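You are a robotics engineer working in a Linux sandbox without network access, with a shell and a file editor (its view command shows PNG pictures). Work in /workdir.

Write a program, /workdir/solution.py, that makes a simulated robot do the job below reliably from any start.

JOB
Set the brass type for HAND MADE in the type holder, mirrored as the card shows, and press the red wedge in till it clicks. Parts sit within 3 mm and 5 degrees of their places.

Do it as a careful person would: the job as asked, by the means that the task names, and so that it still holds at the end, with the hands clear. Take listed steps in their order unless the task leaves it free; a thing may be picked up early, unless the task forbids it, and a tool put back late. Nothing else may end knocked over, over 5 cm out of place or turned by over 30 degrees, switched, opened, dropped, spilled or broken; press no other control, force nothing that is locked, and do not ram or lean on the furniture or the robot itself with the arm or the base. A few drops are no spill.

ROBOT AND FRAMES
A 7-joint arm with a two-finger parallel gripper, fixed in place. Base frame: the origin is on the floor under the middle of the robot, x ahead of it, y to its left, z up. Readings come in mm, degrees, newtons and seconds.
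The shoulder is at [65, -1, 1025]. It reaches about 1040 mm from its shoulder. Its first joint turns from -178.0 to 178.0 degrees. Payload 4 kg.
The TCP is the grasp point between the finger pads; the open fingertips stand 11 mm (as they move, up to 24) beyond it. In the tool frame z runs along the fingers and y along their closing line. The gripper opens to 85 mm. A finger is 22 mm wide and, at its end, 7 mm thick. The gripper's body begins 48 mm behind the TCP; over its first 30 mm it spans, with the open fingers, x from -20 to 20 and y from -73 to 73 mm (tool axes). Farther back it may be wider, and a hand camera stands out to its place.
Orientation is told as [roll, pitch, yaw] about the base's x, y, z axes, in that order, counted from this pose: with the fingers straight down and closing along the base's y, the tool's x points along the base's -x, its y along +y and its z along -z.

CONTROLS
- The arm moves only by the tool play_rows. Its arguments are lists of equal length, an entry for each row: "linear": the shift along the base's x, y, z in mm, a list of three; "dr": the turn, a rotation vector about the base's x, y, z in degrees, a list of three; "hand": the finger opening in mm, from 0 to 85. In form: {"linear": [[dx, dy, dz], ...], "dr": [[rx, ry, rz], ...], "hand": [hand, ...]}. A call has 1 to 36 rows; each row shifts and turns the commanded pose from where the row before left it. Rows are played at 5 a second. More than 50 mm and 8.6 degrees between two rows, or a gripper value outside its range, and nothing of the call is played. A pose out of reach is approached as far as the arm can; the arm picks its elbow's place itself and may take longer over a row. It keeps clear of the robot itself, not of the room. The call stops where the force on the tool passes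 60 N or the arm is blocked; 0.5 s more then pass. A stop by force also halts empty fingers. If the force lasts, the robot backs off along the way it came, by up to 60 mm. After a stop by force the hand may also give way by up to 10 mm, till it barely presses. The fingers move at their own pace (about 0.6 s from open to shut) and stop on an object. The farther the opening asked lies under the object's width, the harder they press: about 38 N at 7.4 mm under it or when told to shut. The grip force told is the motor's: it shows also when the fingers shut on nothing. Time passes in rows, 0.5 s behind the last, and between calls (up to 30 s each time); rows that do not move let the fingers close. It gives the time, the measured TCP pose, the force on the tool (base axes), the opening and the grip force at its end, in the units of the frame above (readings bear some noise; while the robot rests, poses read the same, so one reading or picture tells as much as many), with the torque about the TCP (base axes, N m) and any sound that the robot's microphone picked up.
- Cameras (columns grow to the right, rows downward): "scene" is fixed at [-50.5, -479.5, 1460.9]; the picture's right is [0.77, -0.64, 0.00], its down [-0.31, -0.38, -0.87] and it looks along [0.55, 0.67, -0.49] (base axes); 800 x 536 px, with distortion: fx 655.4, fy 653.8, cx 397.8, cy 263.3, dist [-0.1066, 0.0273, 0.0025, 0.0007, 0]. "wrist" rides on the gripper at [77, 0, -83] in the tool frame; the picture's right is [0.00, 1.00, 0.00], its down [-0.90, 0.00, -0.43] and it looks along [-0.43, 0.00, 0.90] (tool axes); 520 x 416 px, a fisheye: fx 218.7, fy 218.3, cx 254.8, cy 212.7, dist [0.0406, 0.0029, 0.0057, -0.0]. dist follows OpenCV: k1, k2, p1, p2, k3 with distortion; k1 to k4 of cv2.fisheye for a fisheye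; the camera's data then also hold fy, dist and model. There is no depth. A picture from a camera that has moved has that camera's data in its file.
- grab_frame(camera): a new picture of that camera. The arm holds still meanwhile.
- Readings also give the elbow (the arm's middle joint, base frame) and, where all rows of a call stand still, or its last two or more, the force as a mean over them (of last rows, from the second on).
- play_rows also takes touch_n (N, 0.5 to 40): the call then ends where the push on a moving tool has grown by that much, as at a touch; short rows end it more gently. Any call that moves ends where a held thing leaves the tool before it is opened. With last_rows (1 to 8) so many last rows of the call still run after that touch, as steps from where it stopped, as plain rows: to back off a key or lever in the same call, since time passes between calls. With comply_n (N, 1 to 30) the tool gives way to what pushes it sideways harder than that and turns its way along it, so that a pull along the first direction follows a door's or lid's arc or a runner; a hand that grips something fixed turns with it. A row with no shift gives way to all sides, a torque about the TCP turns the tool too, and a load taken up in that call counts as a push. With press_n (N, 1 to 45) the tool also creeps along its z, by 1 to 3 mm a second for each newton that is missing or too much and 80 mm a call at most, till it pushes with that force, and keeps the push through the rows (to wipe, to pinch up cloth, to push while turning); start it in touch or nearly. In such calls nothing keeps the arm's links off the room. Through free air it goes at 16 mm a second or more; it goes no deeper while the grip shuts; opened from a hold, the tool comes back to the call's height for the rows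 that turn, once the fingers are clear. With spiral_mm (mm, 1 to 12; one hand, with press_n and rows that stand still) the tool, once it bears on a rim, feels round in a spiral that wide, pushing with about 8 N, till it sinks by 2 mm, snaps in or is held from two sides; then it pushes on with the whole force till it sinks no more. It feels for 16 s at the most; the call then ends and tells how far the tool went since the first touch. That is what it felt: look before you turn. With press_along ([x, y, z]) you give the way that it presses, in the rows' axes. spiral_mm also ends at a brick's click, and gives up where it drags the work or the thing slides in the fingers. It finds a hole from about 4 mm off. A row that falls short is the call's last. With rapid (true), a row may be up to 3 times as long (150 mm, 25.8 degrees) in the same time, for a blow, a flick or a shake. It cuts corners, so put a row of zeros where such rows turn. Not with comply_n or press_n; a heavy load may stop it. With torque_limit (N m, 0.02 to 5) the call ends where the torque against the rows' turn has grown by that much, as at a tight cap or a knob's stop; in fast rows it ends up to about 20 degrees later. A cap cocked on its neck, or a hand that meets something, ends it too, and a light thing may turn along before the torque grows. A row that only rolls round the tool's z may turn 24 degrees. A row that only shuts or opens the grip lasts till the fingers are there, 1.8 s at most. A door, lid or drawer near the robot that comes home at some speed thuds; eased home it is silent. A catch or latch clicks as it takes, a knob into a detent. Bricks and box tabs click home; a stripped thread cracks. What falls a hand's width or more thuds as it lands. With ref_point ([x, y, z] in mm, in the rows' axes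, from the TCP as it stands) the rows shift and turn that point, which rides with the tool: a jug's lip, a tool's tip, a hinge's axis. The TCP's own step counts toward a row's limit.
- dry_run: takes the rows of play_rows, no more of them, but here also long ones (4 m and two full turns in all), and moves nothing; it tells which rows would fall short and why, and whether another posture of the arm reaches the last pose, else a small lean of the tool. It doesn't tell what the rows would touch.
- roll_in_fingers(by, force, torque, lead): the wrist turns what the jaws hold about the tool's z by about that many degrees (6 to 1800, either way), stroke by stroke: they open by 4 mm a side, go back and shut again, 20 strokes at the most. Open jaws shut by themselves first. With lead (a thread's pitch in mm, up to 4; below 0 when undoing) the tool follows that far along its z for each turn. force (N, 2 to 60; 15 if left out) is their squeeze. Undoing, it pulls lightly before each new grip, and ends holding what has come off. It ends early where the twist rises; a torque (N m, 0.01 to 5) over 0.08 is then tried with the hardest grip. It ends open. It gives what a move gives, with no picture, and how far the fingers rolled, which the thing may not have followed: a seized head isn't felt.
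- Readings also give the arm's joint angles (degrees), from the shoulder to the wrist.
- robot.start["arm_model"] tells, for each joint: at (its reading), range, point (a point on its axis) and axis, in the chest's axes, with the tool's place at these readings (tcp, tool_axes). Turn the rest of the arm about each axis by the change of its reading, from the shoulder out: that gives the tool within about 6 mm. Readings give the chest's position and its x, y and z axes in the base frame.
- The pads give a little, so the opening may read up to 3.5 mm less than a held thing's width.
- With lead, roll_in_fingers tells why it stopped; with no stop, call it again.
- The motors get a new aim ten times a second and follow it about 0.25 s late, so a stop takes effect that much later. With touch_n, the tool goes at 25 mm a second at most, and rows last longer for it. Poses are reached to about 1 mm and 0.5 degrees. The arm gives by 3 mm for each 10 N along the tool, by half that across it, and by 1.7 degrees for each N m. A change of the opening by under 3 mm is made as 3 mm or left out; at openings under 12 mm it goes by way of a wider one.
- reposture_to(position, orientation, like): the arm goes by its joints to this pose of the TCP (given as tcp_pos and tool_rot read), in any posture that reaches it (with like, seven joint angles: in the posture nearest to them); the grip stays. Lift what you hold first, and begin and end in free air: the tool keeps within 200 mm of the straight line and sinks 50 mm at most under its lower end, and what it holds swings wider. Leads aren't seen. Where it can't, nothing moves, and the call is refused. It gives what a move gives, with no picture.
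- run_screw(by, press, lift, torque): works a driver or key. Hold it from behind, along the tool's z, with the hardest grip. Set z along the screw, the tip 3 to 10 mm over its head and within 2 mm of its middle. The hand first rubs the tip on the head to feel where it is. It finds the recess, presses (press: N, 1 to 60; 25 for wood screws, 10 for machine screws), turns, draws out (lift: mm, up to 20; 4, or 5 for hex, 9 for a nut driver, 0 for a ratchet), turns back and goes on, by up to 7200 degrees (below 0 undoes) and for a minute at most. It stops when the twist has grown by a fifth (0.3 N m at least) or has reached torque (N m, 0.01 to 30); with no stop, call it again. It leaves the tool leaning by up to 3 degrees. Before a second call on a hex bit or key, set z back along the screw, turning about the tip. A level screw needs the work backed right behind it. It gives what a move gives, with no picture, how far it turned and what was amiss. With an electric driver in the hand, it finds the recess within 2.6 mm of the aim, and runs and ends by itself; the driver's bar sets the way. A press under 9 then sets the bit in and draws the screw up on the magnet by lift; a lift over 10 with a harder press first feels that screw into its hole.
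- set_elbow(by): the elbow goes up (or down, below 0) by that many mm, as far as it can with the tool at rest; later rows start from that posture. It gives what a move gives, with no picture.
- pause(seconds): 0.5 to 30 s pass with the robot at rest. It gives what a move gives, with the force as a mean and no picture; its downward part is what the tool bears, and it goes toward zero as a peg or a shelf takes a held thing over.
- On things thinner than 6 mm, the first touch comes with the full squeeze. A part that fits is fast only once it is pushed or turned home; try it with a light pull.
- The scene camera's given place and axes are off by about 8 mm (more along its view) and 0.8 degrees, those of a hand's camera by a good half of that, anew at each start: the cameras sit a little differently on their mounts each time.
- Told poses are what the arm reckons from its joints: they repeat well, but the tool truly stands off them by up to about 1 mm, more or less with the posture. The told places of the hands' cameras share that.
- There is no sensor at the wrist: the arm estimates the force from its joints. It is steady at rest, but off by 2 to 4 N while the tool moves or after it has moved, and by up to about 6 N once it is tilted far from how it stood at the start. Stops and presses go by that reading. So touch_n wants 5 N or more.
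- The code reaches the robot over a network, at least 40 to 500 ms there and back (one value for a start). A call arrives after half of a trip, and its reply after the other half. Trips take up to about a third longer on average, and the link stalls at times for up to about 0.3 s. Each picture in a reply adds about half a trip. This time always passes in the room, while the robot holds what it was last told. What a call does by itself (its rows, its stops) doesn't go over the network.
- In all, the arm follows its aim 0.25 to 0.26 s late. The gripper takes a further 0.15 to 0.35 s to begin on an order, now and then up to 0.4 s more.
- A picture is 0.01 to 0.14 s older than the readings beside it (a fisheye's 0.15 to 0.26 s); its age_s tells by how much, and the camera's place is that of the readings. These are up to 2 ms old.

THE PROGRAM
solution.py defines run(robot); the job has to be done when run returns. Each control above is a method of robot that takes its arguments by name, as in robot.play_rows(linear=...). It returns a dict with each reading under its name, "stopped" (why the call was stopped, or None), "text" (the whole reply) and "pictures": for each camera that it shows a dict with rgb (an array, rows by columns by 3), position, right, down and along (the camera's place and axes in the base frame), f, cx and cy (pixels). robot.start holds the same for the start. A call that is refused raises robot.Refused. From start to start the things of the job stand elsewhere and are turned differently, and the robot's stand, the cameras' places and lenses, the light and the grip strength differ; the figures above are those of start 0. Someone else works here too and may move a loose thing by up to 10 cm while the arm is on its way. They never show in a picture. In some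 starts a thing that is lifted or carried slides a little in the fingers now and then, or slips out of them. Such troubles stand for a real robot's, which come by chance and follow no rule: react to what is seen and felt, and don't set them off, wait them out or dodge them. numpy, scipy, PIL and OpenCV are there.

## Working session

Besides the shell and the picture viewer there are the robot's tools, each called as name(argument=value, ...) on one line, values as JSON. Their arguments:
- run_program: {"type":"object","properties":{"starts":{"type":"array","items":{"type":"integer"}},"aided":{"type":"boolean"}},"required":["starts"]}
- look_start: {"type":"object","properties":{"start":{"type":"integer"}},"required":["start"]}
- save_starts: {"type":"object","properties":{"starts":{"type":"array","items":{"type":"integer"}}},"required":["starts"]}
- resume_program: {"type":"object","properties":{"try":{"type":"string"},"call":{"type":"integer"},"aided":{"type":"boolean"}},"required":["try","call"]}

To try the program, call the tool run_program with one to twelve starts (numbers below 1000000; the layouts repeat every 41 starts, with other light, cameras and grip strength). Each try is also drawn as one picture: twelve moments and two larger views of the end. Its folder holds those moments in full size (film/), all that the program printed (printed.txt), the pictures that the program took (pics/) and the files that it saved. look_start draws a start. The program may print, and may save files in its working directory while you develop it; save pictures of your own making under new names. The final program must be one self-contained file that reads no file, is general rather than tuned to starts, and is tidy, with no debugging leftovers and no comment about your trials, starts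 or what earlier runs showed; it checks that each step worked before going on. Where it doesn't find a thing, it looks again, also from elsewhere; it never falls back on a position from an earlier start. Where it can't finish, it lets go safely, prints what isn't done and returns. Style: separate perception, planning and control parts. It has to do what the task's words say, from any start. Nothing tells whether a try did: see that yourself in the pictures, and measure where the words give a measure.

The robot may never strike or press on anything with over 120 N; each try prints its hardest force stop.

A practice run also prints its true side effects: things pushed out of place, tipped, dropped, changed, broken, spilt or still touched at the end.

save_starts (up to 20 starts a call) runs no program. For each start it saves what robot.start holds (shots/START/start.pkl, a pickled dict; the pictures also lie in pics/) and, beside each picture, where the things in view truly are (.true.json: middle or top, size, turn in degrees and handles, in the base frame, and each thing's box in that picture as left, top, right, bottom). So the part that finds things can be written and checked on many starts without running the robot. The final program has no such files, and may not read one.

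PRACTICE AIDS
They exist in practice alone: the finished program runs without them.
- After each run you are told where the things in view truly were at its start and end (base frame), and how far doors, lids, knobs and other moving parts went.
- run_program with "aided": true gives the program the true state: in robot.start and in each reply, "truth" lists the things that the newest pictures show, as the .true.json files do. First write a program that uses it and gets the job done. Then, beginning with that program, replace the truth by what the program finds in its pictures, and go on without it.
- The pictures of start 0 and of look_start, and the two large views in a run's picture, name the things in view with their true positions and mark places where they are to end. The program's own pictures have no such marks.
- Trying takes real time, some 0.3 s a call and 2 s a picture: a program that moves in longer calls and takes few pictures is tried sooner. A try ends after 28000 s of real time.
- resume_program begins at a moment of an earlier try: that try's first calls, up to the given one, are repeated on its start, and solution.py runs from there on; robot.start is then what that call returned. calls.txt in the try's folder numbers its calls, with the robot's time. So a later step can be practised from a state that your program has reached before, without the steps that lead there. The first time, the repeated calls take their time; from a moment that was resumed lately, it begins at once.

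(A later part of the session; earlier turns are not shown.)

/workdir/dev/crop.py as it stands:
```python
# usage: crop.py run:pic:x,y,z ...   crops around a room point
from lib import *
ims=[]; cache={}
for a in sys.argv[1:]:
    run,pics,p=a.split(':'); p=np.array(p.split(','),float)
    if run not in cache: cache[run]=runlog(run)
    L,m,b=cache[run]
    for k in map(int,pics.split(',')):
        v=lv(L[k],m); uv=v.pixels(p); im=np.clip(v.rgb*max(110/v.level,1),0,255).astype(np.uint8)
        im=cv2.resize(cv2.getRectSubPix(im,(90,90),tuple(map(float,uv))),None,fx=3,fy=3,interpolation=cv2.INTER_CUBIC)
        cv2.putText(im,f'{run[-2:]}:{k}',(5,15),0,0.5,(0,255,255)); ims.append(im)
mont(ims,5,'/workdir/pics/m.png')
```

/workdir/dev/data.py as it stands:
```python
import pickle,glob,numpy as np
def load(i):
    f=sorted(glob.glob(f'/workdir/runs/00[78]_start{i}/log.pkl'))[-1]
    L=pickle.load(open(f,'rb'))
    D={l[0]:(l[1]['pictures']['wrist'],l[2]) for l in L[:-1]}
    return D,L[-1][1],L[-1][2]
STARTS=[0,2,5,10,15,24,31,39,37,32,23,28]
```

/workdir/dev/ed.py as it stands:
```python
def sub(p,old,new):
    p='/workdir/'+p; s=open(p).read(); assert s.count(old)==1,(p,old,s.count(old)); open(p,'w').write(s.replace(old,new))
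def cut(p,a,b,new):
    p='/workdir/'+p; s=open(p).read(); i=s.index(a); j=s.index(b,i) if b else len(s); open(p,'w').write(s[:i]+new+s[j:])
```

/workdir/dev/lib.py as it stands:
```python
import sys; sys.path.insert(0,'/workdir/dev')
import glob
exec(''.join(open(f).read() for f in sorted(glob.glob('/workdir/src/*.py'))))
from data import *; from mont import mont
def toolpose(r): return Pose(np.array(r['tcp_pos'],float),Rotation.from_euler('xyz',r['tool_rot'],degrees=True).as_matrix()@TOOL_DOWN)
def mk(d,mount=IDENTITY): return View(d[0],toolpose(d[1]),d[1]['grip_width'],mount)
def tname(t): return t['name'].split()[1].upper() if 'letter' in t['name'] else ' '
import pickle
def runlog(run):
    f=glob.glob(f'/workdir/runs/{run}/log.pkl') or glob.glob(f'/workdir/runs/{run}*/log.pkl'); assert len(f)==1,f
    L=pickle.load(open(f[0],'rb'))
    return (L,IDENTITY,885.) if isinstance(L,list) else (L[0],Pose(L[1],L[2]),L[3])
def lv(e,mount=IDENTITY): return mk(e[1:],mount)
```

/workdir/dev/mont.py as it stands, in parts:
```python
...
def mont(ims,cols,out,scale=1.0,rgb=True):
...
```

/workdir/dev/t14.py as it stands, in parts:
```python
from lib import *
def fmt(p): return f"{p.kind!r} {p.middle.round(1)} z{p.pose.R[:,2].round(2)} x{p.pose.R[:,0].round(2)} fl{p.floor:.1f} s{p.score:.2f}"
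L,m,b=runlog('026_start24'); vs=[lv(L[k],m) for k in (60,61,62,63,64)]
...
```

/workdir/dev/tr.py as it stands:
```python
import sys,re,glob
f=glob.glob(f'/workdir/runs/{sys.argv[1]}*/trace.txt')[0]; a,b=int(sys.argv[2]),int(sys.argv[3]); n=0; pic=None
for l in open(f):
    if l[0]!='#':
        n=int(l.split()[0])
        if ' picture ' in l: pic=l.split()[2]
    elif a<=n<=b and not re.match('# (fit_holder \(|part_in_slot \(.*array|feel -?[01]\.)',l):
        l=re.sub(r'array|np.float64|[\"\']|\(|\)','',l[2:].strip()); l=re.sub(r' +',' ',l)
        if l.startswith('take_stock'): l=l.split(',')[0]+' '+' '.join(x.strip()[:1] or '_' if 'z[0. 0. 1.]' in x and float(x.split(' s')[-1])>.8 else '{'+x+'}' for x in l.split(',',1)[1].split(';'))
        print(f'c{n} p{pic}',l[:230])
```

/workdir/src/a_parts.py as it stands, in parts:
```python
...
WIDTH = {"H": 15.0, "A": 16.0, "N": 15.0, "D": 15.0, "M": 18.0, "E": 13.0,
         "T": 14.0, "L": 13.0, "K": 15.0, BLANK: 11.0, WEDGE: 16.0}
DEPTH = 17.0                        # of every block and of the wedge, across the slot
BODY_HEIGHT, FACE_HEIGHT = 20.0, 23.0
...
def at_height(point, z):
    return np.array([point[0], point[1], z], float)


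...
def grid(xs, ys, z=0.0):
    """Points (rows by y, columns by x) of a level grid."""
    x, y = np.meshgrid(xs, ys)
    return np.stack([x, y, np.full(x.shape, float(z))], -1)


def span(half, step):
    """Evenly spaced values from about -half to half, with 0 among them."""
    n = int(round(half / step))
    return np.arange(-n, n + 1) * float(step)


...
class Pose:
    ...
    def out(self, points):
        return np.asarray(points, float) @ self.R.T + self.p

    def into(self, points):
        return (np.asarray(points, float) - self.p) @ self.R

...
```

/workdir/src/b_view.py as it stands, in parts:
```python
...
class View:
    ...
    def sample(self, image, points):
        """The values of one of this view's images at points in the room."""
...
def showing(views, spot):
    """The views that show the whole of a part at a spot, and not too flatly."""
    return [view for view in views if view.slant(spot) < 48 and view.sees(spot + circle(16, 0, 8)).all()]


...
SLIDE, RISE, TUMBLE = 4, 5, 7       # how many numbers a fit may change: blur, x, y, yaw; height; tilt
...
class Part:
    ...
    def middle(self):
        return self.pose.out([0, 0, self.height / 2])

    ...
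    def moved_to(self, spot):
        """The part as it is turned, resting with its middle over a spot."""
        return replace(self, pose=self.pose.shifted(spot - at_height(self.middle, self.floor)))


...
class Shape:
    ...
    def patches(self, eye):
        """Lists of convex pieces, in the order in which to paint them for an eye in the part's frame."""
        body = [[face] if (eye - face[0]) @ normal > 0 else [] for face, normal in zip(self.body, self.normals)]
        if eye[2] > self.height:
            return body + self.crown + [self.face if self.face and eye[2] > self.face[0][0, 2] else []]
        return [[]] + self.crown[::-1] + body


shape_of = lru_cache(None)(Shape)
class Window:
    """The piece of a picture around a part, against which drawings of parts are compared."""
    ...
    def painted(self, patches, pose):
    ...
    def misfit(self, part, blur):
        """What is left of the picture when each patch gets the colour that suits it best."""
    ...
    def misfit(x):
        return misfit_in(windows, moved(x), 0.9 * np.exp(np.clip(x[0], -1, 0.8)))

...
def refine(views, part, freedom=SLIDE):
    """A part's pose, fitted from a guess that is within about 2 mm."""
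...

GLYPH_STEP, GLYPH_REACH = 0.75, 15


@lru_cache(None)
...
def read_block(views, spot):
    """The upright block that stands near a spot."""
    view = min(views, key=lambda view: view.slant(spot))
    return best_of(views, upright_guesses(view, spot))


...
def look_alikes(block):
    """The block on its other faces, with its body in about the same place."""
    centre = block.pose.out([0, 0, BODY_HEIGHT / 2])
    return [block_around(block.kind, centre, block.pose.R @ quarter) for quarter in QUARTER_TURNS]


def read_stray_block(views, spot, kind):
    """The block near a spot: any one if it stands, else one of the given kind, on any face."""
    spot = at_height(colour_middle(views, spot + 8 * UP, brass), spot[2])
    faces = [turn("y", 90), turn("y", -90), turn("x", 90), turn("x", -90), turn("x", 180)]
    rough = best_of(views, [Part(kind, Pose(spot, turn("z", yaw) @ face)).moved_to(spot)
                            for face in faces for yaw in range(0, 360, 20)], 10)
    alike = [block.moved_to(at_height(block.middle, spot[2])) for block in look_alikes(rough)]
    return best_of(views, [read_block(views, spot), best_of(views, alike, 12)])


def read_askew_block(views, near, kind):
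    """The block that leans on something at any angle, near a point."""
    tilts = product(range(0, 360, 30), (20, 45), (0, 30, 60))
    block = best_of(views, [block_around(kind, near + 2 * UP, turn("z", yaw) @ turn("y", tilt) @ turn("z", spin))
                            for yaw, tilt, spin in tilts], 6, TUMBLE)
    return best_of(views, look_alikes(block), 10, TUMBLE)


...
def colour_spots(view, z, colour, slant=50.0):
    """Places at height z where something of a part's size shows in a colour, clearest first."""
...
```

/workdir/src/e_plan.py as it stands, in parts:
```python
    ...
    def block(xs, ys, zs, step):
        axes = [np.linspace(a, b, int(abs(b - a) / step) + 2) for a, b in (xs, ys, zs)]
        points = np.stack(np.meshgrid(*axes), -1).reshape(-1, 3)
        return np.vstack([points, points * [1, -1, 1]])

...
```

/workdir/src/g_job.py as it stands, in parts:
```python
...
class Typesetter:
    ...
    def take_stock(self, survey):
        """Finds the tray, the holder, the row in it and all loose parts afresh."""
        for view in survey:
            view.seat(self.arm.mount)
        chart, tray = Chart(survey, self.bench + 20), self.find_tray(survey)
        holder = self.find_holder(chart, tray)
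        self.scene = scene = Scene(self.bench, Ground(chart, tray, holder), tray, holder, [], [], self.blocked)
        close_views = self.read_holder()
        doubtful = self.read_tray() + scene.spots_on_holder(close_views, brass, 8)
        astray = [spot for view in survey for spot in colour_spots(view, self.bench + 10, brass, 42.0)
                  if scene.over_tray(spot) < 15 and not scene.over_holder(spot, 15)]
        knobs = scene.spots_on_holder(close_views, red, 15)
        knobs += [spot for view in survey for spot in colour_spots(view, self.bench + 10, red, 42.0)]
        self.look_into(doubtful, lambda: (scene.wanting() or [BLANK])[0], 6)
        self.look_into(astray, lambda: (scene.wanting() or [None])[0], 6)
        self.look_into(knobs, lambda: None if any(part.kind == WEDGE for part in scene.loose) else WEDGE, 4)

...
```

run_program(starts=[25,27,29], aided=true)

```text
start 25: the program ran to its end; ended at 870 s after 455 calls; force stops 0; side effects: none; picture: runs/029_start25/film.png
truly, at the start (base frame, mm): type holder middle [480.0, 303.0, 903.0], turned -73.0 degrees; letter h type block middle [259.0, 575.0, 902.0], turned -33.0 degrees; letter a type block middle [139.0, 593.0, 902.0], turned 148.0 degrees; letter n type block middle [248.0, 652.0, 902.0], turned -40.0 degrees; letter d type block middle [271.0, 498.0, 902.0], turned -34.0 degrees; blank type block middle [172.0, 638.0, 900.0], turned -31.0 degrees; letter m type block middle [336.0, 589.0, 902.0], turned -39.0 degrees; letter a type block middle [216.0, 607.0, 902.0], turned -32.0 degrees; letter d type block middle [204.0, 684.0, 902.0], turned 141.0 degrees; letter e type block middle [227.0, 530.0, 902.0], turned 52.0 degrees; locking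 wedge middle [347.0, 455.0, 893.0], turned 130.0 degrees; letter l type block middle [303.0, 544.0, 902.0], turned 146.0 degrees; letter t type block middle [183.0, 561.0, 902.0], turned -39.0 degrees; type tray middle [238.0, 591.0, 889.0], turned -36.0 degrees; setting card middle [603.0, 437.0, 945.0], turned -46.0 degrees; letter k type block middle [292.0, 621.0, 902.0], turned -32.0 degrees
truly, at the end (base frame, mm): type holder middle [480.0, 303.0, 903.0], turned -73.0 degrees; letter h type block middle [484.0, 289.0, 923.0], turned 107.0 degrees; letter a type block middle [479.0, 304.0, 923.0], turned -73.0 degrees; letter n type block middle [475.0, 319.0, 923.0], turned -73.0 degrees; letter d type block middle [470.0, 333.0, 923.0], turned -73.0 degrees; blank type block middle [467.0, 346.0, 921.0], turned -73.0 degrees; letter m type block middle [463.0, 360.0, 923.0], turned -73.0 degrees; letter a type block middle [458.0, 376.0, 923.0], turned -73.0 degrees; letter d type block middle [453.0, 391.0, 923.0], turned -73.0 degrees; letter e type block middle [449.0, 404.0, 923.0], turned -73.0 degrees; locking wedge middle [445.0, 420.0, 927.0], turned -73.0 degrees; letter l type block middle [303.0, 544.0, 902.0], turned 146.0 degrees; letter t type block middle [183.0, 561.0, 902.0], turned -39.0 degrees; type tray middle [238.0, 591.0, 889.0], turned -36.0 degrees; letter k type block middle [292.0, 621.0, 902.0], turned -32.0 degrees; setting card middle [603.0, 437.0, 945.0], turned -46.0 degrees
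truly, parts that move: gauge lift key slides from 0 (shut) to 16 (open) mm: -0 at the start, -0 to -0 on the way, -0 at the end; burnisher switch turns from 0 (shut) to 50 (open) degrees: -0 at the start, -0 to -0 on the way, -0 at the end; gauge foot slides from 0 (shut) to 16 (open) mm: -0 at the start, -0 to -0 on the way, -0 at the end; burnishing wheel turns from 0 (shut) to 360 (open) degrees: 0 at the start, 0 to 0 on the way, 0 at the end; top drawer slides from 0 (shut) to 475 (open) mm: 0 at the start, 0 to 0 on the way, 0 at the end
[c52] Setback: INJECTED drop of letter H at 17/19.
[c112] Setback: INJECTED drop of letter H at 1/7.
[c169] Setback: INJECTED drop of letter H at 3/9.
[c211] Setback: INJECTED drop of letter H at 4/7.
[c454] The type is set and the wedge has clicked in.

start 27: the program ran to its end; ended at 949 s after 509 calls; force stops 0; side effects: none; picture: runs/029_start27/film.png
truly, at the start (base frame, mm): type holder middle [585.0, 275.0, 903.0], turned -43.0 degrees; letter h type block middle [368.0, 495.0, 902.0], turned -40.0 degrees; letter a type block middle [251.0, 528.0, 902.0], turned 141.0 degrees; letter n type block middle [367.0, 572.0, 902.0], turned -47.0 degrees; letter d type block middle [369.0, 417.0, 902.0], turned -41.0 degrees; blank type block middle [289.0, 569.0, 900.0], turned -38.0 degrees; letter m type block middle [446.0, 499.0, 902.0], turned -46.0 degrees; letter a type block middle [328.0, 532.0, 902.0], turned -39.0 degrees; letter d type block middle [327.0, 609.0, 902.0], turned 134.0 degrees; letter e type block middle [330.0, 454.0, 902.0], turned 45.0 degrees; locking wedge middle [463.0, 258.0, 893.0], turned -79.0 degrees; letter t type block middle [290.0, 491.0, 902.0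], turned -46.0 degrees; letter l type block middle [407.0, 458.0, 902.0], turned 139.0 degrees; type tray middle [348.0, 513.0, 889.0], turned -43.0 degrees; letter k type block middle [406.0, 536.0, 902.0], turned -39.0 degrees
truly, at the end (base frame, mm): type holder middle [585.0, 275.0, 903.0], turned -43.0 degrees; letter h type block middle [595.0, 265.0, 923.0], turned -43.0 degrees; letter a type block middle [618.0, 315.0, 893.0], turned -165.0 degrees; letter n type block middle [573.0, 286.0, 923.0], turned -43.0 degrees; letter d type block middle [562.0, 297.0, 923.0], turned -43.0 degrees; blank type block middle [552.0, 305.0, 921.0], turned -43.0 degrees; letter m type block middle [542.0, 316.0, 923.0], turned -43.0 degrees; letter a type block middle [584.0, 276.0, 923.0], turned -43.0 degrees; letter d type block middle [327.0, 609.0, 902.0], turned 134.0 degrees; letter e type block middle [330.0, 454.0, 902.0], turned 45.0 degrees; locking wedge middle [463.0, 258.0, 893.0], turned -79.0 degrees; letter l type block middle [407.0, 458.0, 902.0], turned 139.0 degrees; setting card middle [671.0, 359.0, 945.0], turned -46.0 degrees; letter t type block middle [290.0, 491.0, 902.0], turned -46.0 degrees; type tray middle [348.0, 513.0, 889.0], turned -43.0 degrees; letter k type block middle [406.0, 536.0, 902.0], turned -39.0 degrees
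truly, parts that move: gauge lift key slides from 0 (shut) to 16 (open) mm: -0 at the start, -0 to -0 on the way, -0 at the end; gauge foot slides from 0 (shut) to 16 (open) mm: -0 at the start, -0 to -0 on the way, -0 at the end; burnisher switch turns from 0 (shut) to 50 (open) degrees: -0 at the start, -0 to -0 on the way, -0 at the end; burnishing wheel turns from 0 (shut) to 360 (open) degrees: 0 at the start, 0 to 0 on the way, 0 at the end
[c66] Setback: INJECTED drop of letter A at 24/29.
[c117] Setback: INJECTED drop of letter N at 1/19.
[c152] Setback: INJECTED drop of letter N at 13/19.
[c188] Setback: a pose was out of reach.
[c230] Setback: INJECTED drop of letter N at 4/6.
[c381] Setback: there is no way to take the letter A.
[c411] Setback: a pose was out of reach.
[c450] Setback: no letter A was found.
[c478] Setback: no letter A was found.
[c507] Setback: a pose was out of reach.
[c508] Not finished: of 'HAND MADE', 'HAND M' is set; the wedge is not locked.

start 29: the program ran to its end; ended at 1025 s after 589 calls; force stops 0; side effects: none; picture: runs/029_start29/film.png
truly, at the start (base frame, mm): type holder middle [442.0, 247.0, 903.0], turned -55.0 degrees; letter h type block middle [188.0, 526.0, 902.0], turned -50.0 degrees; letter a type block middle [79.0, 578.0, 902.0], turned 131.0 degrees; letter n type block middle [201.0, 603.0, 902.0], turned -57.0 degrees; letter d type block middle [176.0, 449.0, 902.0], turned -51.0 degrees; blank type block middle [123.0, 612.0, 900.0], turned -48.0 degrees; letter m type block middle [266.0, 517.0, 902.0], turned -56.0 degrees; letter a type block middle [156.0, 569.0, 902.0], turned -49.0 degrees; letter d type block middle [168.0, 646.0, 902.0], turned 124.0 degrees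; letter e type block middle [144.0, 492.0, 902.0], turned 35.0 degrees; locking wedge middle [314.0, 231.0, 893.0], turned -154.0 degrees; letter l type block middle [221.0, 483.0, 902.0], turned 129.0 degrees; setting card middle [521.0, 360.0, 945.0], turned -42.0 degrees; letter k type block middle [233.0, 560.0, 902.0], turned -49.0 degrees; type tray middle [172.0, 548.0, 889.0], turned -53.0 degrees; letter t type block middle [111.0, 535.0, 902.0], turned -56.0 degrees
truly, at the end (base frame, mm): 
truly, parts that move: gauge lift key slides from 0 (shut) to 16 (open) mm: -0 at the start, -0 to -0 on the way, -0 at the end; burnisher switch turns from 0 (shut) to 50 (open) degrees: -0 at the start, -0 to -0 on the way, -0 at the end; burnishing wheel turns from 0 (shut) to 360 (open) degrees: 0 at the start, 0 to 0 on the way, 0 at the end; gauge foot slides from 0 (shut) to 16 (open) mm: -0 at the start, -0 to -0 on the way, -0 at the end
[c52] Setback: INJECTED drop of letter H at 2/20.
[c83] Setback: the letter H isn't where it was.
[c134] Setback: INJECTED drop of letter H at 18/21.
[c179] Setback: INJECTED drop of letter H at 11/20.
[c220] Setback: the letter H isn't where it was.
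[c266] Setback: INJECTED drop of letter H at 5/11.
[c365] Setback: the letter H isn't where it was.
[c489] Setback: the letter H doesn't sit in its place.
[c539] Setback: the letter H doesn't sit in its place.
[c587] Setback: the letter H doesn't sit in its place.
[c588] Not finished: of 'HAND MADE', '' is set; the wedge is not locked.
```

```bash
cd /workdir && python dev/tr.py 029_start29 0 600 2>/dev/null | grep -v "inspect.*wedge" | cut -c1-250 | head -90
```

```text
c10 p4 bench_height 890.0
c24 p10 calibrate_mount [ 0.37, -0.51, -0.38], [-0.35, -0.06, -0.16], 919.66, 60, [0.21, 0.36, 0.6 ]
c28 p11 feel 21.5
c29 p11 touch_holder -6.5, 885.16
c29 p11 calibrate_mount [ 0.36, -3.29, 5.47], [-0.35, -0.05, -0.16], 913.16, 60, [0.23, 0.34, 0.6 ]
c35 p14 part_in_slot H, None
c45 p19 take_stock 0 [ A A N T E D K M H L D { wedge [312.9 231. 893.2] z[-0.9 -0.4 0. ] yaw24.0 fl885.2 s0.86}
c52 p20 PRINT Setback: INJECTED drop of letter H at 2/20.
c70 p28 part_in_slot H, None
c80 p33 take_stock 0 [ A N A T E D K M L H D { wedge [313. 230.7 893.2] z[-0.9 -0.4 0. ] yaw23.1 fl885.2 s0.86}
c83 p34 PRINT Setback: the letter H isnt where it was.
c102 p42 part_in_slot H, None
c112 p47 take_stock 0 [ A N A T H E D K M L D { wedge [312.9 230.9 893.2] z[-0.9 -0.4 0. ] yaw23.7 fl885.2 s0.86}
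c118 p48 pick H [147.1 528.8 901.7] z[0. 0. 1.] yaw137.2 fl890.2 s0.82, d, [0.1, 0.8, 0. ], [175., 518., 890.], pitch, -20, w, 15.0
c120 p48 feel 8.7
c127 p51 inspect [175., 518., 902.], H, H [174.2 518.1 901.7] z[0. 0. 1.] yaw137.4 fl890.2 s0.90
c134 p52 PRINT Setback: INJECTED drop of letter H at 18/21.
c152 p60 part_in_slot H, None
c166 p67 inspect [446., 237., 929.], H, H [451.2 238.2 925.4] z[0.6 0.4 0.7] yaw125.3 fl911.1 s0.91
c172 p70 take_stock 0 [ A A T N E D K M L D { H [451.2 238.2 925.4] z[0.6 0.4 0.7] yaw125.3 fl911.1 s0.91} { wedge [312.8 230.8 893.2] z[-0.9 -0.4 0. ] yaw23.4 fl885.2 s0.86}
c179 p71 PRINT Setback: INJECTED drop of letter H at 11/20.
c197 p79 part_in_slot H, None
c211 p86 inspect [301., 155., 895.], H, H [291.6 153.7 902.3] z[ 0.7 -0.7 0.3] yaw-119.9 fl888.0 s0.62
c217 p89 take_stock 0 [ A N A T E D K M L D { H [291.6 153.7 902.3] z[ 0.7 -0.7 0.3] yaw-119.9 fl888.0 s0.62} { wedge [313. 230.7 893.2] z[-0.9 -0.4 0. ] yaw24.3 fl885.2 s0.86}
c220 p90 PRINT Setback: the letter H isnt where it was.
c239 p98 part_in_slot H, None
c253 p105 inspect [381., 282., 929.], H, H [376.7 275.2 893.7] z[-0.4 0.9 0. ] yaw-157.7 fl885.2 s0.87
c259 p108 take_stock 0 [ A A T N E D M K L D { H [376.7 275.2 893.7] z[-0.4 0.9 0. ] yaw-157.7 fl885.2 s0.87} { wedge [313. 230.9 893.2] z[-0.9 -0.4 0. ] yaw23.7 fl885.2 s0.86}
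c266 p109 PRINT Setback: INJECTED drop of letter H at 5/11.
c285 p117 part_in_slot H, None
c299 p124 inspect [367., 266., 895.], H, H [368.6 261.2 892.7] z[-1. -0.2 0. ] yaw-168.2 fl885.2 s0.88
c305 p127 take_stock 0 [ A A N T E D K M L D { H [368.6 261.2 892.7] z[-1. -0.2 0. ] yaw-168.2 fl885.2 s0.88} { wedge [313. 230.9 893.2] z[-0.9 -0.4 0. ] yaw23.9 fl885.2 s0.86}
c311 p128 pick H [368.1 261.2 892.7] z[-1. -0.2 0. ] yaw-168.9 fl885.2 s0.73, d, [-0.5, -0.1, 0. ], [346., 274., 893.], pitch, -20, w, 16.8
c313 p128 feel 9.1
c324 p133 inspect [335., 278., 893.], H, H [338. 277.7 892.7] z[ 0.9 -0.4 0. ] yaw-23.1 fl885.2 s0.81
c330 p134 pick H [339.3 277.7 892.7] z[ 0.9 -0.4 0. ] yaw-21.0 fl885.2 s0.80, d, [ 1.3, -0. , 0. ], [296., 312., 893.], pitch, 10, w, 23.1
c332 p134 feel 9.0
c343 p139 inspect [302., 302., 893.], H, H [301.3 302.9 892.7] z[-0.5 0.9 0. ] yaw118.7 fl885.2 s0.88
c349 p140 pick H [302.3 302.6 892.7] z[-0.5 0.9 0. ] yaw119.6 fl885.2 s0.92, d, [ 0.9, -0.3, 0. ], [305., 310., 893.], pitch, 0, w, 23.1
c351 p140 feel 9.0
c362 p145 inspect [294., 313., 893.], H, H [295.5 311.7 892.7] z[ 1. -0.3 0. ] yaw164.0 fl885.2 s0.82
c365 p146 PRINT Setback: the letter H isnt where it was.
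c383 p154 part_in_slot H, None
c397 p161 inspect [294., 311., 895.], H, H [295.7 311.4 892.7] z[ 1. -0.3 0. ] yaw-16.0 fl885.2 s0.81
c403 p164 take_stock 0 [ A N A T E D M K L D { H [295.7 311.4 892.7] z[ 1. -0.3 0. ] yaw-16.0 fl885.2 s0.81} { wedge [313.1 230.8 893.2] z[-0.9 -0.4 0. ] yaw23.7 fl885.2 s0.86}
c409 p165 pick H [295.9 311.4 892.7] z[ 1. -0.3 0. ] yaw-14.6 fl885.2 s0.96, d, [0.2, 0. , 0. ], [304., 312., 893.], pitch, 0, w, 16.8
c411 p165 feel 9.9
c422 p170 inspect [293., 315., 893.], H, H [298.6 314.8 892.7] z[ 1. -0.3 -0. ] yaw164.4 fl885.2 s0.79
c428 p171 pick H [297.4 315.5 892.7] z[ 1. -0.3 -0. ] yaw165.2 fl885.2 s0.91, d, [-1.3, 0.6, 0. ], [297., 323., 893.], pitch, 0, w, 16.8
c430 p171 feel 8.9
c441 p176 inspect [286., 326., 893.], H, H [289.1 324.3 892.7] z[ 1. -0.2 0. ] yaw-14.0 fl885.2 s0.82
c447 p177 pick H [289.4 324. 892.7] z[ 1. -0.2 0. ] yaw-12.6 fl885.2 s0.96, d, [ 0.4, -0.3, 0. ], [307., 331., 893.], pitch, 0, w, 16.8
c449 p177 feel 9.1
c460 p182 inspect [296., 333., 893.], H, H [297.1 333.1 892.7] z[-1. 0.2 0. ] yaw166.9 fl885.2 s0.81
c466 p183 pick H [299.3 332.2 892.7] z[-1. 0.3 0. ] yaw165.2 fl885.2 s0.74, d, [ 2.2, -0.9, 0. ], [296., 333., 885.], pitch, 50, w, 17.1
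c468 p183 feel 7.1
c475 p186 inspect [296., 333., 897.], H, H [296.7 332.5 896.7] z[0. 0. 1.] yaw164.4 fl885.2 s0.90
c481 p187 pick H [297.3 331.7 896.7] z[0. 0. 1.] yaw-13.9 fl885.2 s0.72, d, [ 0.5, -0.8, 0. ], slot, pitch, 0, w, 16.8
c489 p189 part_in_slot H, None
c489 p189 PRINT Setback: the letter H doesnt sit in its place.
c508 p197 part_in_slot H, None
c518 p202 inspect [450., 237., 929.], H, H [449.5 236.1 922.7] z[-0. -0. 1.] yaw125.0 fl911.2 s0.90
c524 p205 take_stock 0 [ A A T N E D M K L D { H [449.5 236.1 922.7] z[-0. -0. 1.] yaw125.0 fl911.2 s0.90} { wedge [313.1 230.9 893.2] z[-0.9 -0.4 0. ] yaw24.0 fl885.2 s0.86}
c530 p206 pick H [450.2 235. 922.7] z[-0. -0. 1.] yaw-54.9 fl911.2 s0.95, d, [ 0.7, -1.1, 0. ], slot, pitch, 0, w, 16.8
c539 p208 part_in_slot H, None
c539 p208 PRINT Setback: the letter H doesnt sit in its place.
c557 p216 part_in_slot H, None
c567 p221 inspect [450., 236., 929.], H, H [449.4 235.5 922.7] z[-0. -0. 1.] yaw-55.1 fl911.2 s0.90
c573 p224 take_stock 0 [ A A T N E D K M L D { H [449.4 235.5 922.7] z[-0. -0. 1.] yaw-55.1 fl911.2 s0.90} { wedge [313.1 230.9 893.2] z[-0.9 -0.4 0. ] yaw24.3 fl885.2 s0.86}
c579 p225 pick H [450. 234.7 922.7] z[-0. -0. 1.] yaw-54.5 fl911.2 s0.94, d, [ 0.7, -0.7, 0. ], slot, pitch, 0, w, 16.8
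c587 p227 part_in_slot H, None
c587 p227 PRINT Setback: the letter H doesnt sit in its place.
c588 p227 PRINT Not finished: of HAND MADE, is set; the wedge is not locked.
```

```bash
cd /workdir && python dev/tr.py 029_start27 150 600 2>/dev/null | grep -E "inspect|PRINT" | grep -v "inspect.*wedge" | cut -c1-200 | head -50; grep -E "out of reach" runs/029_start27/trace.txt | cut -c1-420
```

```text
c152 p54 PRINT Setback: INJECTED drop of letter N at 13/19.
c181 p67 inspect [536., 335., 929.], N, N [535. 339.4 932.6] z[0. 0. 1.] yaw139.4 fl921.1 s0.90
c188 p70 PRINT Setback: a pose was out of reach.
c217 p83 inspect [536., 335., 929.], N, N [534.9 339.4 932.6] z[0. 0. 1.] yaw139.4 fl921.1 s0.90
c230 p87 PRINT Setback: INJECTED drop of letter N at 4/6.
c263 p102 inspect [566., 293., 929.], N, N [561.3 292.6 925.3] z[-0.9 -0. 0.5] yaw-78.1 fl910.4 s0.90
c273 p107 inspect [720., 119., 895.], A, A [720.4 113.3 893.1] z[-0.7 0.7 0. ] yaw45.8 fl885.1 s0.69
c298 p116 inspect [449., 318., 900.], N, N [445.7 318. 893.6] z[-1. -0.1 0. ] yaw96.0 fl885.1 s0.89
c313 p120 inspect [449., 318., 897.], N, N [449.5 317.7 896.6] z[-0. -0. 1.] yaw85.2 fl885.1 s0.93
c381 p132 PRINT Setback: there is no way to take the letter A.
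c411 p145 PRINT Setback: a pose was out of reach.
c444 p160 inspect [707., 350., 895.], A, None
c450 p163 PRINT Setback: no letter A was found.
c478 p176 PRINT Setback: no letter A was found.
c507 p189 PRINT Setback: a pose was out of reach.
c508 p189 PRINT Not finished: of HAND MADE, HAND M is set; the wedge is not locked.
188 play_rows go<travel<look_from<inspect n14 d[126.7 194.3  39.8] r[ 23. -14. -59.] h32 {} | clock: 348.9; tcp_pos: [803.0, 332.4, 1046.4]; tool_rot: [-24.2, 12.7, 141.6]; ft_force: [1.2, -0.5, 0.6]; moment: [0.23, 0.19, -0.12]; grip_width: 31.4; grip_force: 0.2; joint angles: [24.3, 65.1, 36.0, 1.5, -36.7, 86.6, -59.2]; out of reach, approached as far as the arm can: row 11 (row 11: joint 4 at its end (1 is at the 
# PRINT Setback: a pose was out of reach.
411 play_rows go<travel<look_from<inspect n12 d[130.2 184.1  80.4] r[ 24. -14. -61.] h32 {} | clock: 763.1; tcp_pos: [760.8, 241.6, 1003.8]; tool_rot: [-9.7, 8.5, 174.8]; ft_force: [0.6, 0.0, 1.6]; moment: [0.15, 0.03, -0.14]; grip_width: 31.4; grip_force: 0.0; joint angles: [17.0, 66.3, 24.8, 2.1, -30.4, 100.3, -22.2]; out of reach, approached as far as the arm can: row 5 (row 5: joint 4 at its end (1 is at the shou
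# PRINT Setback: a pose was out of reach.
507 play_rows go<travel<look_from<inspect n13 d[132.5 194.6  39.6] r[ 23. -14. -59.] h32 {} | clock: 943.4; tcp_pos: [801.4, 325.3, 1044.1]; tool_rot: [-23.4, 12.5, 144.4]; ft_force: [0.5, -0.1, -0.2]; moment: [0.18, 0.02, -0.18]; grip_width: 32.6; grip_force: 0.1; joint angles: [23.3, 64.9, 27.3, 2.3, -29.4, 86.9, -55.7]; out of reach, approached as far as the arm can: row 10 (row 10: joint 4 at its end (1 is at the
# PRINT Setback: a pose was out of reach.
```

```bash
cd /workdir && python dev/crop.py 029_start29:189,195,196,197,208:449,236,930 029_start29:141,142,143,144,145:295,312,893
```

```text
(no output)
```

View /workdir/pics/m.png

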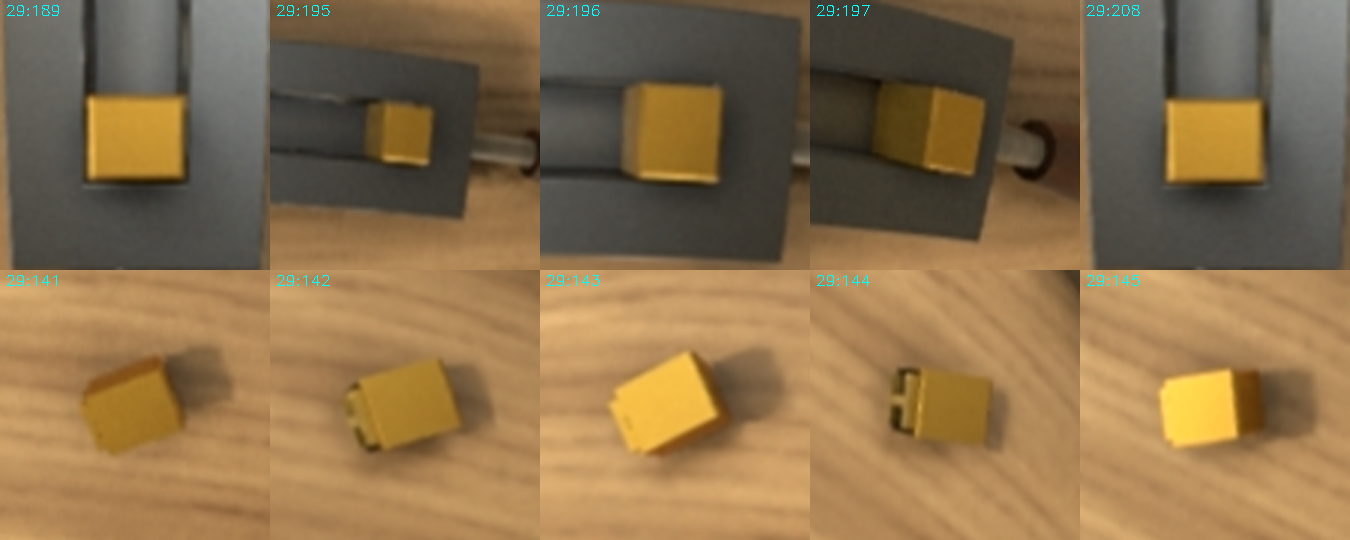

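```bash
cd /workdir && cat > dev/t13.py <<'EOF'
from lib import *
def fmt(p): return f"{p.kind!r} {p.middle.round(1)} z{p.pose.R[:,2].round(2)} x{p.pose.R[:,0].round(2)} fl{p.floor:.1f} s{p.score:.2f}"
L,m,b=runlog('029_start29'); vs=[lv(L[k],m) for k in range(141,146)]
p=read_stray_block(vs,np.array([295,312,b]),'H'); print(fmt(p))
ims=[]
for q in look_alikes(p):
    if abs(q.pose.R[0,2])>0.8 and q.pose.R[2,0]>0.9:
        q=refine(vs,q.moved_to(at_height(q.middle,b))); print(fmt(q), [round(1-np.sum(Window(v,q.corners,3).misfit(q,0.8)**2),2) for v in vs])
        for v in vs:
            w=Window(v,np.vstack([p.corners,p.corners+3,p.corners-3]),3); (l,t),(W,H)=w.corner,w.size
            im=cv2.resize(np.clip(v.rgb[t:t+H,l:l+W]*110/v.level,0,255).astype(np.uint8),None,fx=5,fy=5,interpolation=cv2.INTER_CUBIC)
            lab=w.painted(shape_of(q.kind).patches(q.pose.into(v.camera.p)),q.pose).astype(int)
            e=(np.abs(np.diff(lab,axis=0,prepend=0))+np.abs(np.diff(lab,axis=1,prepend=0)))>0; im[e]=(0,0,255); ims.append(cv2.resize(im,(300,300)))
for v in vs: print(v.camera.p.round(), v.camera.R[:,0].round(2))
mont(ims,5,'/workdir/pics/m.png')
EOF
python dev/t13.py
```

```text
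'H' [295.5 311.7 892.7] z[ 0.96 -0.27  0.  ] x[ 0. -0. -1.] fl885.2 s0.82
'H' [292.6 312.5 892.7] z[-0.96  0.27 -0.  ] x[-0.  0.  1.] fl885.2 s0.82 [np.float64(0.83), np.float64(0.79), np.float64(0.94), np.float64(0.6), np.float64(0.95)]
'H' [295.5 311.7 892.7] z[ 0.96 -0.27  0.  ] x[-0.  0.  1.] fl885.2 s0.82 [np.float64(0.84), np.float64(0.79), np.float64(0.93), np.float64(0.52), np.float64(0.96)]
[ 328.  356. 1054.] [ 0.8  -0.6  -0.01]
[ 240.  319. 1054.] [ 0.8 -0.6  0. ]
[ 316.  262. 1054.] [ 0.8 -0.6  0. ]
[ 210.  336. 1053.] [ 0.97 -0.26 -0.  ]
[ 384.  289. 1054.] [ 0.97 -0.26 -0.  ]
```

View /workdir/pics/m.png

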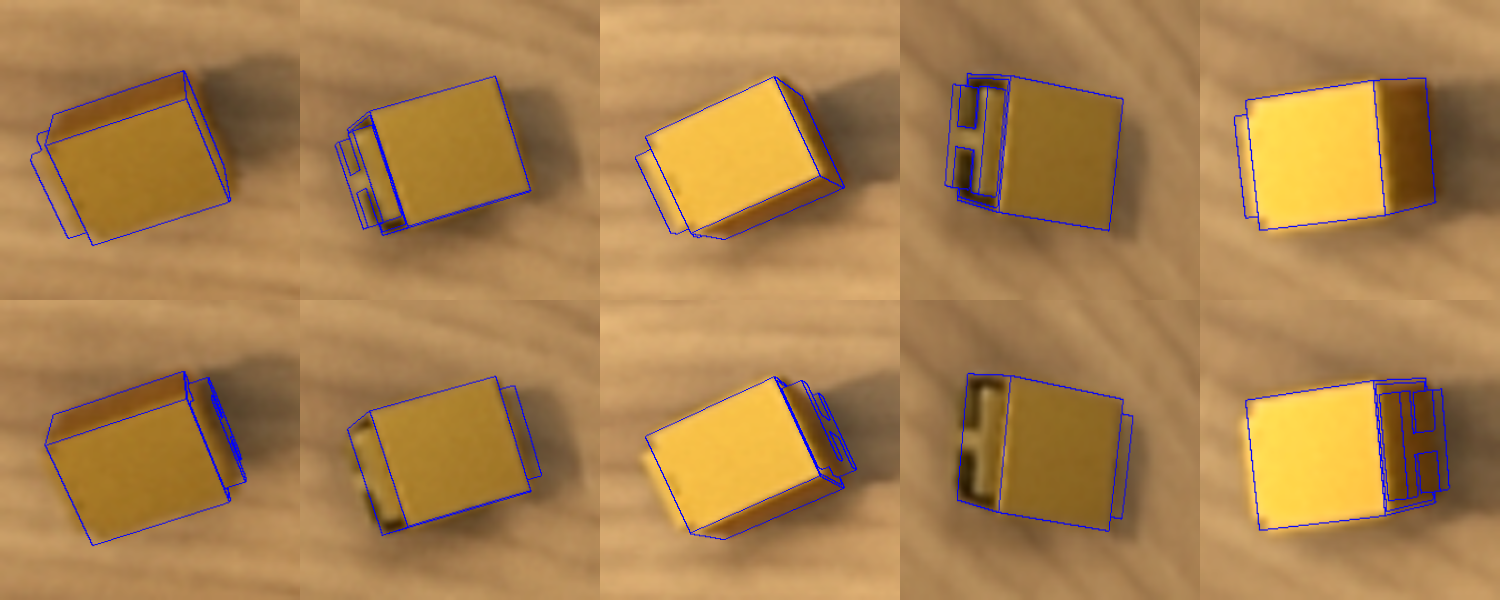

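```bash
cd /workdir && cat > /tmp/e1.py <<'EOF'
from ed import *
sub('src/b_view.py','''def read_stray_block(''','''def pattern_at(views, block, z):
    """How far from plain a block's end (z: 0 or BODY_HEIGHT) looks; LEAST_PATTERN if no view faces it."""
    end = block.pose.out(grid(span(WIDTH[block.kind] / 2 - 2.5, 0.5), span(DEPTH / 2 - 2.5, 0.5), z))
    level = int(abs(block.pose.R[2, 0]) < abs(block.pose.R[2, 1]) or abs(block.pose.R[2, 2]) > 0.7)
    patterns = []
    for view in views:
        eye = block.pose.into(view.camera.p)
        if (eye[2] - z) * (1 if z else -1) > 0.35 * np.linalg.norm(eye):
            grey = view.sample(view.grey, end)
            patterns.append(grey.std(level).mean() / grey.mean())
    return max(patterns, default=LEAST_PATTERN)


def read_stray_block(''')
sub('src/b_view.py','''GLYPH_STEP, GLYPH_REACH = 0.75, 15
''','''GLYPH_STEP, GLYPH_REACH = 0.75, 15
LEAST_PATTERN = 0.1                 # of a letter; plain brass shows less
''')
EOF
PYTHONPATH=dev python /tmp/e1.py && cat > dev/t15.py <<'EOF'
from lib import *
import collections
res=collections.defaultdict(list)
for f in sorted(glob.glob('/workdir/runs/02[1269]_*/log.pkl')):
    run=f.split('/')[-2]; L,m,b=runlog(run)
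    ks=[k for k,e in enumerate(L) if ('look_from<take_stock' in e[0] or 'read_tray' in e[0])][:2]
    for k in ks:
        v=lv(L[k],m)
        for s in colour_spots(v,b+15,brass,35.)[:12]:
            if not showing([v],s): continue
            p=read_block([v],at_height(s,b+5))
            if p.score>0.8: res[p.kind].append((round(pattern_at([v],p,BODY_HEIGHT),2),run[-2:],k))
for k,r in res.items(): r.sort(); print(repr(k),len(r),r[:3],r[len(r)//2][0],r[-2:])
EOF
timeout 560 python dev/t15.py
```

```text
'A' 61 [(np.float32(0.28), '71', 16), (np.float32(0.28), '71', 16), (np.float32(0.29), '27', 16)] 0.37 [(np.float32(0.46), '55', 15), (np.float32(0.48), '69', 15)]
'T' 41 [(np.float32(0.04), '42', 15), (np.float32(0.3), '71', 15), (np.float32(0.31), '27', 16)] 0.36 [(np.float32(0.4), '69', 16), (np.float32(0.41), '69', 15)]
'E' 33 [(np.float32(0.13), '27', 16), (np.float32(0.15), '85', 16), (np.float32(0.16), '71', 15)] 0.19 [(np.float32(0.23), '69', 16), (np.float32(0.24), '69', 15)]
'D' 41 [(np.float32(0.32), '71', 16), (np.float32(0.33), '27', 15), (np.float32(0.33), '71', 15)] 0.4 [(np.float32(0.47), '98', 16), (np.float32(0.49), '69', 16)]
'K' 40 [(np.float32(0.33), '71', 15), (np.float32(0.35), '27', 15), (np.float32(0.36), '86', 15)] 0.44 [(np.float32(0.56), '55', 16), (np.float32(0.59), '69', 16)]
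'M' 21 [(np.float32(0.3), '86', 16), (np.float32(0.33), '71', 15), (np.float32(0.35), '27', 15)] 0.42 [(np.float32(0.5), '55', 15), (np.float32(0.5), '69', 15)]
'L' 30 [(np.float32(0.18), '99', 15), (np.float32(0.21), '98', 15), (np.float32(0.3), '77', 16)] 0.44 [(np.float32(0.49), '69', 15), (np.float32(0.5), '47', 15)]
'H' 40 [(np.float32(0.3), '71', 15), (np.float32(0.31), '27', 15), (np.float32(0.31), '71', 16)] 0.37 [(np.float32(0.43), '55', 16), (np.float32(0.44), '69', 16)]
' ' 28 [(np.float32(0.0), '25', 16), (np.float32(0.0), '27', 15), (np.float32(0.0), '27', 16)] 0.0 [(np.float32(0.01), '85', 16), (np.float32(0.01), '89', 16)]
'N' 30 [(np.float32(0.34), '27', 15), (np.float32(0.34), '71', 16), (np.float32(0.36), '27', 16)] 0.42 [(np.float32(0.52), '55', 15), (np.float32(0.52), '69', 15)]
```

```bash
cd /workdir && cat > dev/t16.py <<'EOF'
from lib import *
import re
def fmt(p): return f"{p.kind!r} {p.middle.round(0)} z{p.pose.R[:,2].round(1)} fl{p.floor:.1f} s{p.score:.2f}"
for run in sys.argv[1:]:
    L,m,b=runlog(run); last=None
    for line in open(f'/workdir/runs/{run}/trace.txt'):
        q=re.match(r'\d+ picture (\d+)',line)
        if q: last=int(q[1])
        q=re.match(r"# inspect \(array\(\[(.*?)\]\), '(.)', \"'(.)' \[(.*?)\] z\[(.*?)\].*fl([\d.]+)",line)
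        if not q: continue
        ks=[]; k=last
        while 'inspect' in L[k][0] and len(ks)<(3 if float(q[5].split()[2])>0.98 else 5): ks.insert(0,k); k-=1
        vs=[lv(L[k],m) for k in ks]; pt=np.array(q[4].split(),float); pt[2]=float(q[6])
        p=refine(vs,read_stray_block(vs,pt,q[2]),RISE)
        if p.score<0.85:
            a=read_askew_block(vs,p.middle,q[2]); p=a if a.score>p.score+0.07 and not a.flat else p
        print(run[-2:],ks[0],len(ks),fmt(p),'face %.2f foot %.2f'%(pattern_at(vs,p,BODY_HEIGHT),pattern_at(vs,p,0)),flush=True)
EOF
timeout 560 python dev/t16.py 029_start29 029_start25 029_start27 026_start24
```

```text
29 49 3 'H' [174. 518. 902.] z[-0. -0.  1.] fl891.0 s0.92 face 0.42 foot 0.10
29 63 5 'H' [451. 238. 925.] z[0.6 0.4 0.7] fl911.1 s0.91 face 0.49 foot 0.10
29 82 5 'T' [274. 179. 885.] z[0. 0. 1.] fl873.8 s0.63 face 0.12 foot 0.10
29 101 5 'H' [377. 275. 894.] z[-0.4  0.9  0. ] fl885.0 s0.87 face 0.27 foot 0.04
29 120 5 'H' [369. 261. 892.] z[-1.  -0.2  0. ] fl884.5 s0.89 face 0.14 foot 0.07
29 129 5 'H' [338. 278. 892.] z[ 0.9 -0.4  0. ] fl885.0 s0.81 face 0.02 foot 0.13
29 135 5 'H' [301. 303. 891.] z[-0.5  0.9  0. ] fl883.9 s0.89 face 0.10 foot 0.03
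29 141 5 'H' [296. 312. 892.] z[ 1.  -0.3  0. ] fl884.2 s0.82 face 0.03 foot 0.14
29 157 5 'H' [296. 311. 892.] z[ 1.  -0.3  0. ] fl884.5 s0.81 face 0.03 foot 0.11
29 166 5 'H' [298. 315. 894.] z[ 1.  -0.3 -0. ] fl886.7 s0.80 face 0.17 foot 0.02
29 172 5 'H' [289. 324. 892.] z[ 1.  -0.2  0. ] fl884.6 s0.82 face 0.04 foot 0.17
29 178 5 'H' [298. 333. 891.] z[-1.   0.2  0. ] fl883.6 s0.81 face 0.02 foot 0.33
29 184 3 'H' [296. 332. 898.] z[-0. -0.  1.] fl886.8 s0.90 face 0.01 foot 0.10
29 200 3 'H' [450. 236. 924.] z[-0. -0.  1.] fl912.5 s0.92 face 0.08 foot 0.10
29 219 3 'H' [449. 236. 924.] z[-0. -0.  1.] fl912.6 s0.92 face 0.08 foot 0.10
25 33 3 'H' [478. 296. 928.] z[-0.3  0.1  1. ] fl914.0 s0.88 face 0.49 foot 0.10
25 40 3 'H' [421. 313. 896.] z[0. 0. 1.] fl884.5 s0.92 face 0.41 foot 0.10
25 54 3 'H' [419. 312. 896.] z[0. 0. 1.] fl884.3 s0.93 face 0.41 foot 0.10
25 61 3 'H' [400. 328. 896.] z[0. 0. 1.] fl884.5 s0.93 face 0.42 foot 0.10
25 75 3 'H' [425. 314. 896.] z[0. 0. 1.] fl884.3 s0.93 face 0.41 foot 0.10
25 92 5 'H' [405. 334. 891.] z[-0.8  0.6  0. ] fl883.9 s0.89 face 0.12 foot 0.02
25 101 3 'H' [405. 339. 896.] z[0. 0. 1.] fl884.6 s0.92 face 0.43 foot 0.10
27 65 3 'N' [535. 339. 932.] z[0. 0. 1.] fl920.8 s0.91 face 0.44 foot 0.10
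27 81 3 'N' [535. 339. 933.] z[0. 0. 1.] fl921.1 s0.90 face 0.44 foot 0.10
27 98 5 'N' [561. 293. 925.] z[-0.9 -0.   0.5] fl910.4 s0.90 face 0.35 foot 0.10
27 103 5 'A' [722. 113. 901.] z[-0.7  0.7  0. ] fl892.6 s0.70 face 0.10 foot 0.10
27 112 5 'N' [446. 318. 892.] z[-1.  -0.1  0. ] fl883.2 s0.91 face 0.33 foot 0.01
27 118 3 'N' [450. 318. 897.] z[0. 0. 1.] fl885.8 s0.94 face 0.39 foot 0.10
24 40 3 'A' [399.  42. 933.] z[0. 0. 1.] fl921.3 s0.89 face 0.49 foot 0.10
24 60 5 'A' [389.  12. 922.] z[ 0.2 -1.  -0. ] fl910.1 s0.76 face 0.43 foot 0.03
24 82 5 'A' [389.  12. 922.] z[ 0.2 -1.   0. ] fl910.4 s0.76 face 0.44 foot 0.03
24 104 5 'A' [389.  14. 922.] z[ 0.2 -1.   0. ] fl910.8 s0.78 face 0.42 foot 0.03
24 126 5 'A' [389.  11. 922.] z[ 0.2 -1.  -0. ] fl910.6 s0.74 face 0.52 foot 0.03
24 135 5 'A' [482. 102. 892.] z[-0.1 -1.   0. ] fl883.7 s0.87 face 0.43 foot 0.03
24 141 3 'A' [484. 100. 897.] z[0. 0. 1.] fl885.7 s0.89 face 0.42 foot 0.10
24 164 5 'D' [394.  39. 918.] z[0. 0. 1.] fl906.7 s0.55 face 0.49 foot 0.10
24 183 5 'D' [446. 250. 898.] z[-0.8  0.6  0. ] fl889.5 s0.89 face 0.34 foot 0.03
24 195 5 'D' [441. 269. 898.] z[-1.   0.2  0. ] fl889.2 s0.91 face 0.35 foot 0.03
24 201 3 'D' [443. 269. 902.] z[0. 0. 1.] fl890.5 s0.93 face 0.45 foot 0.10
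```

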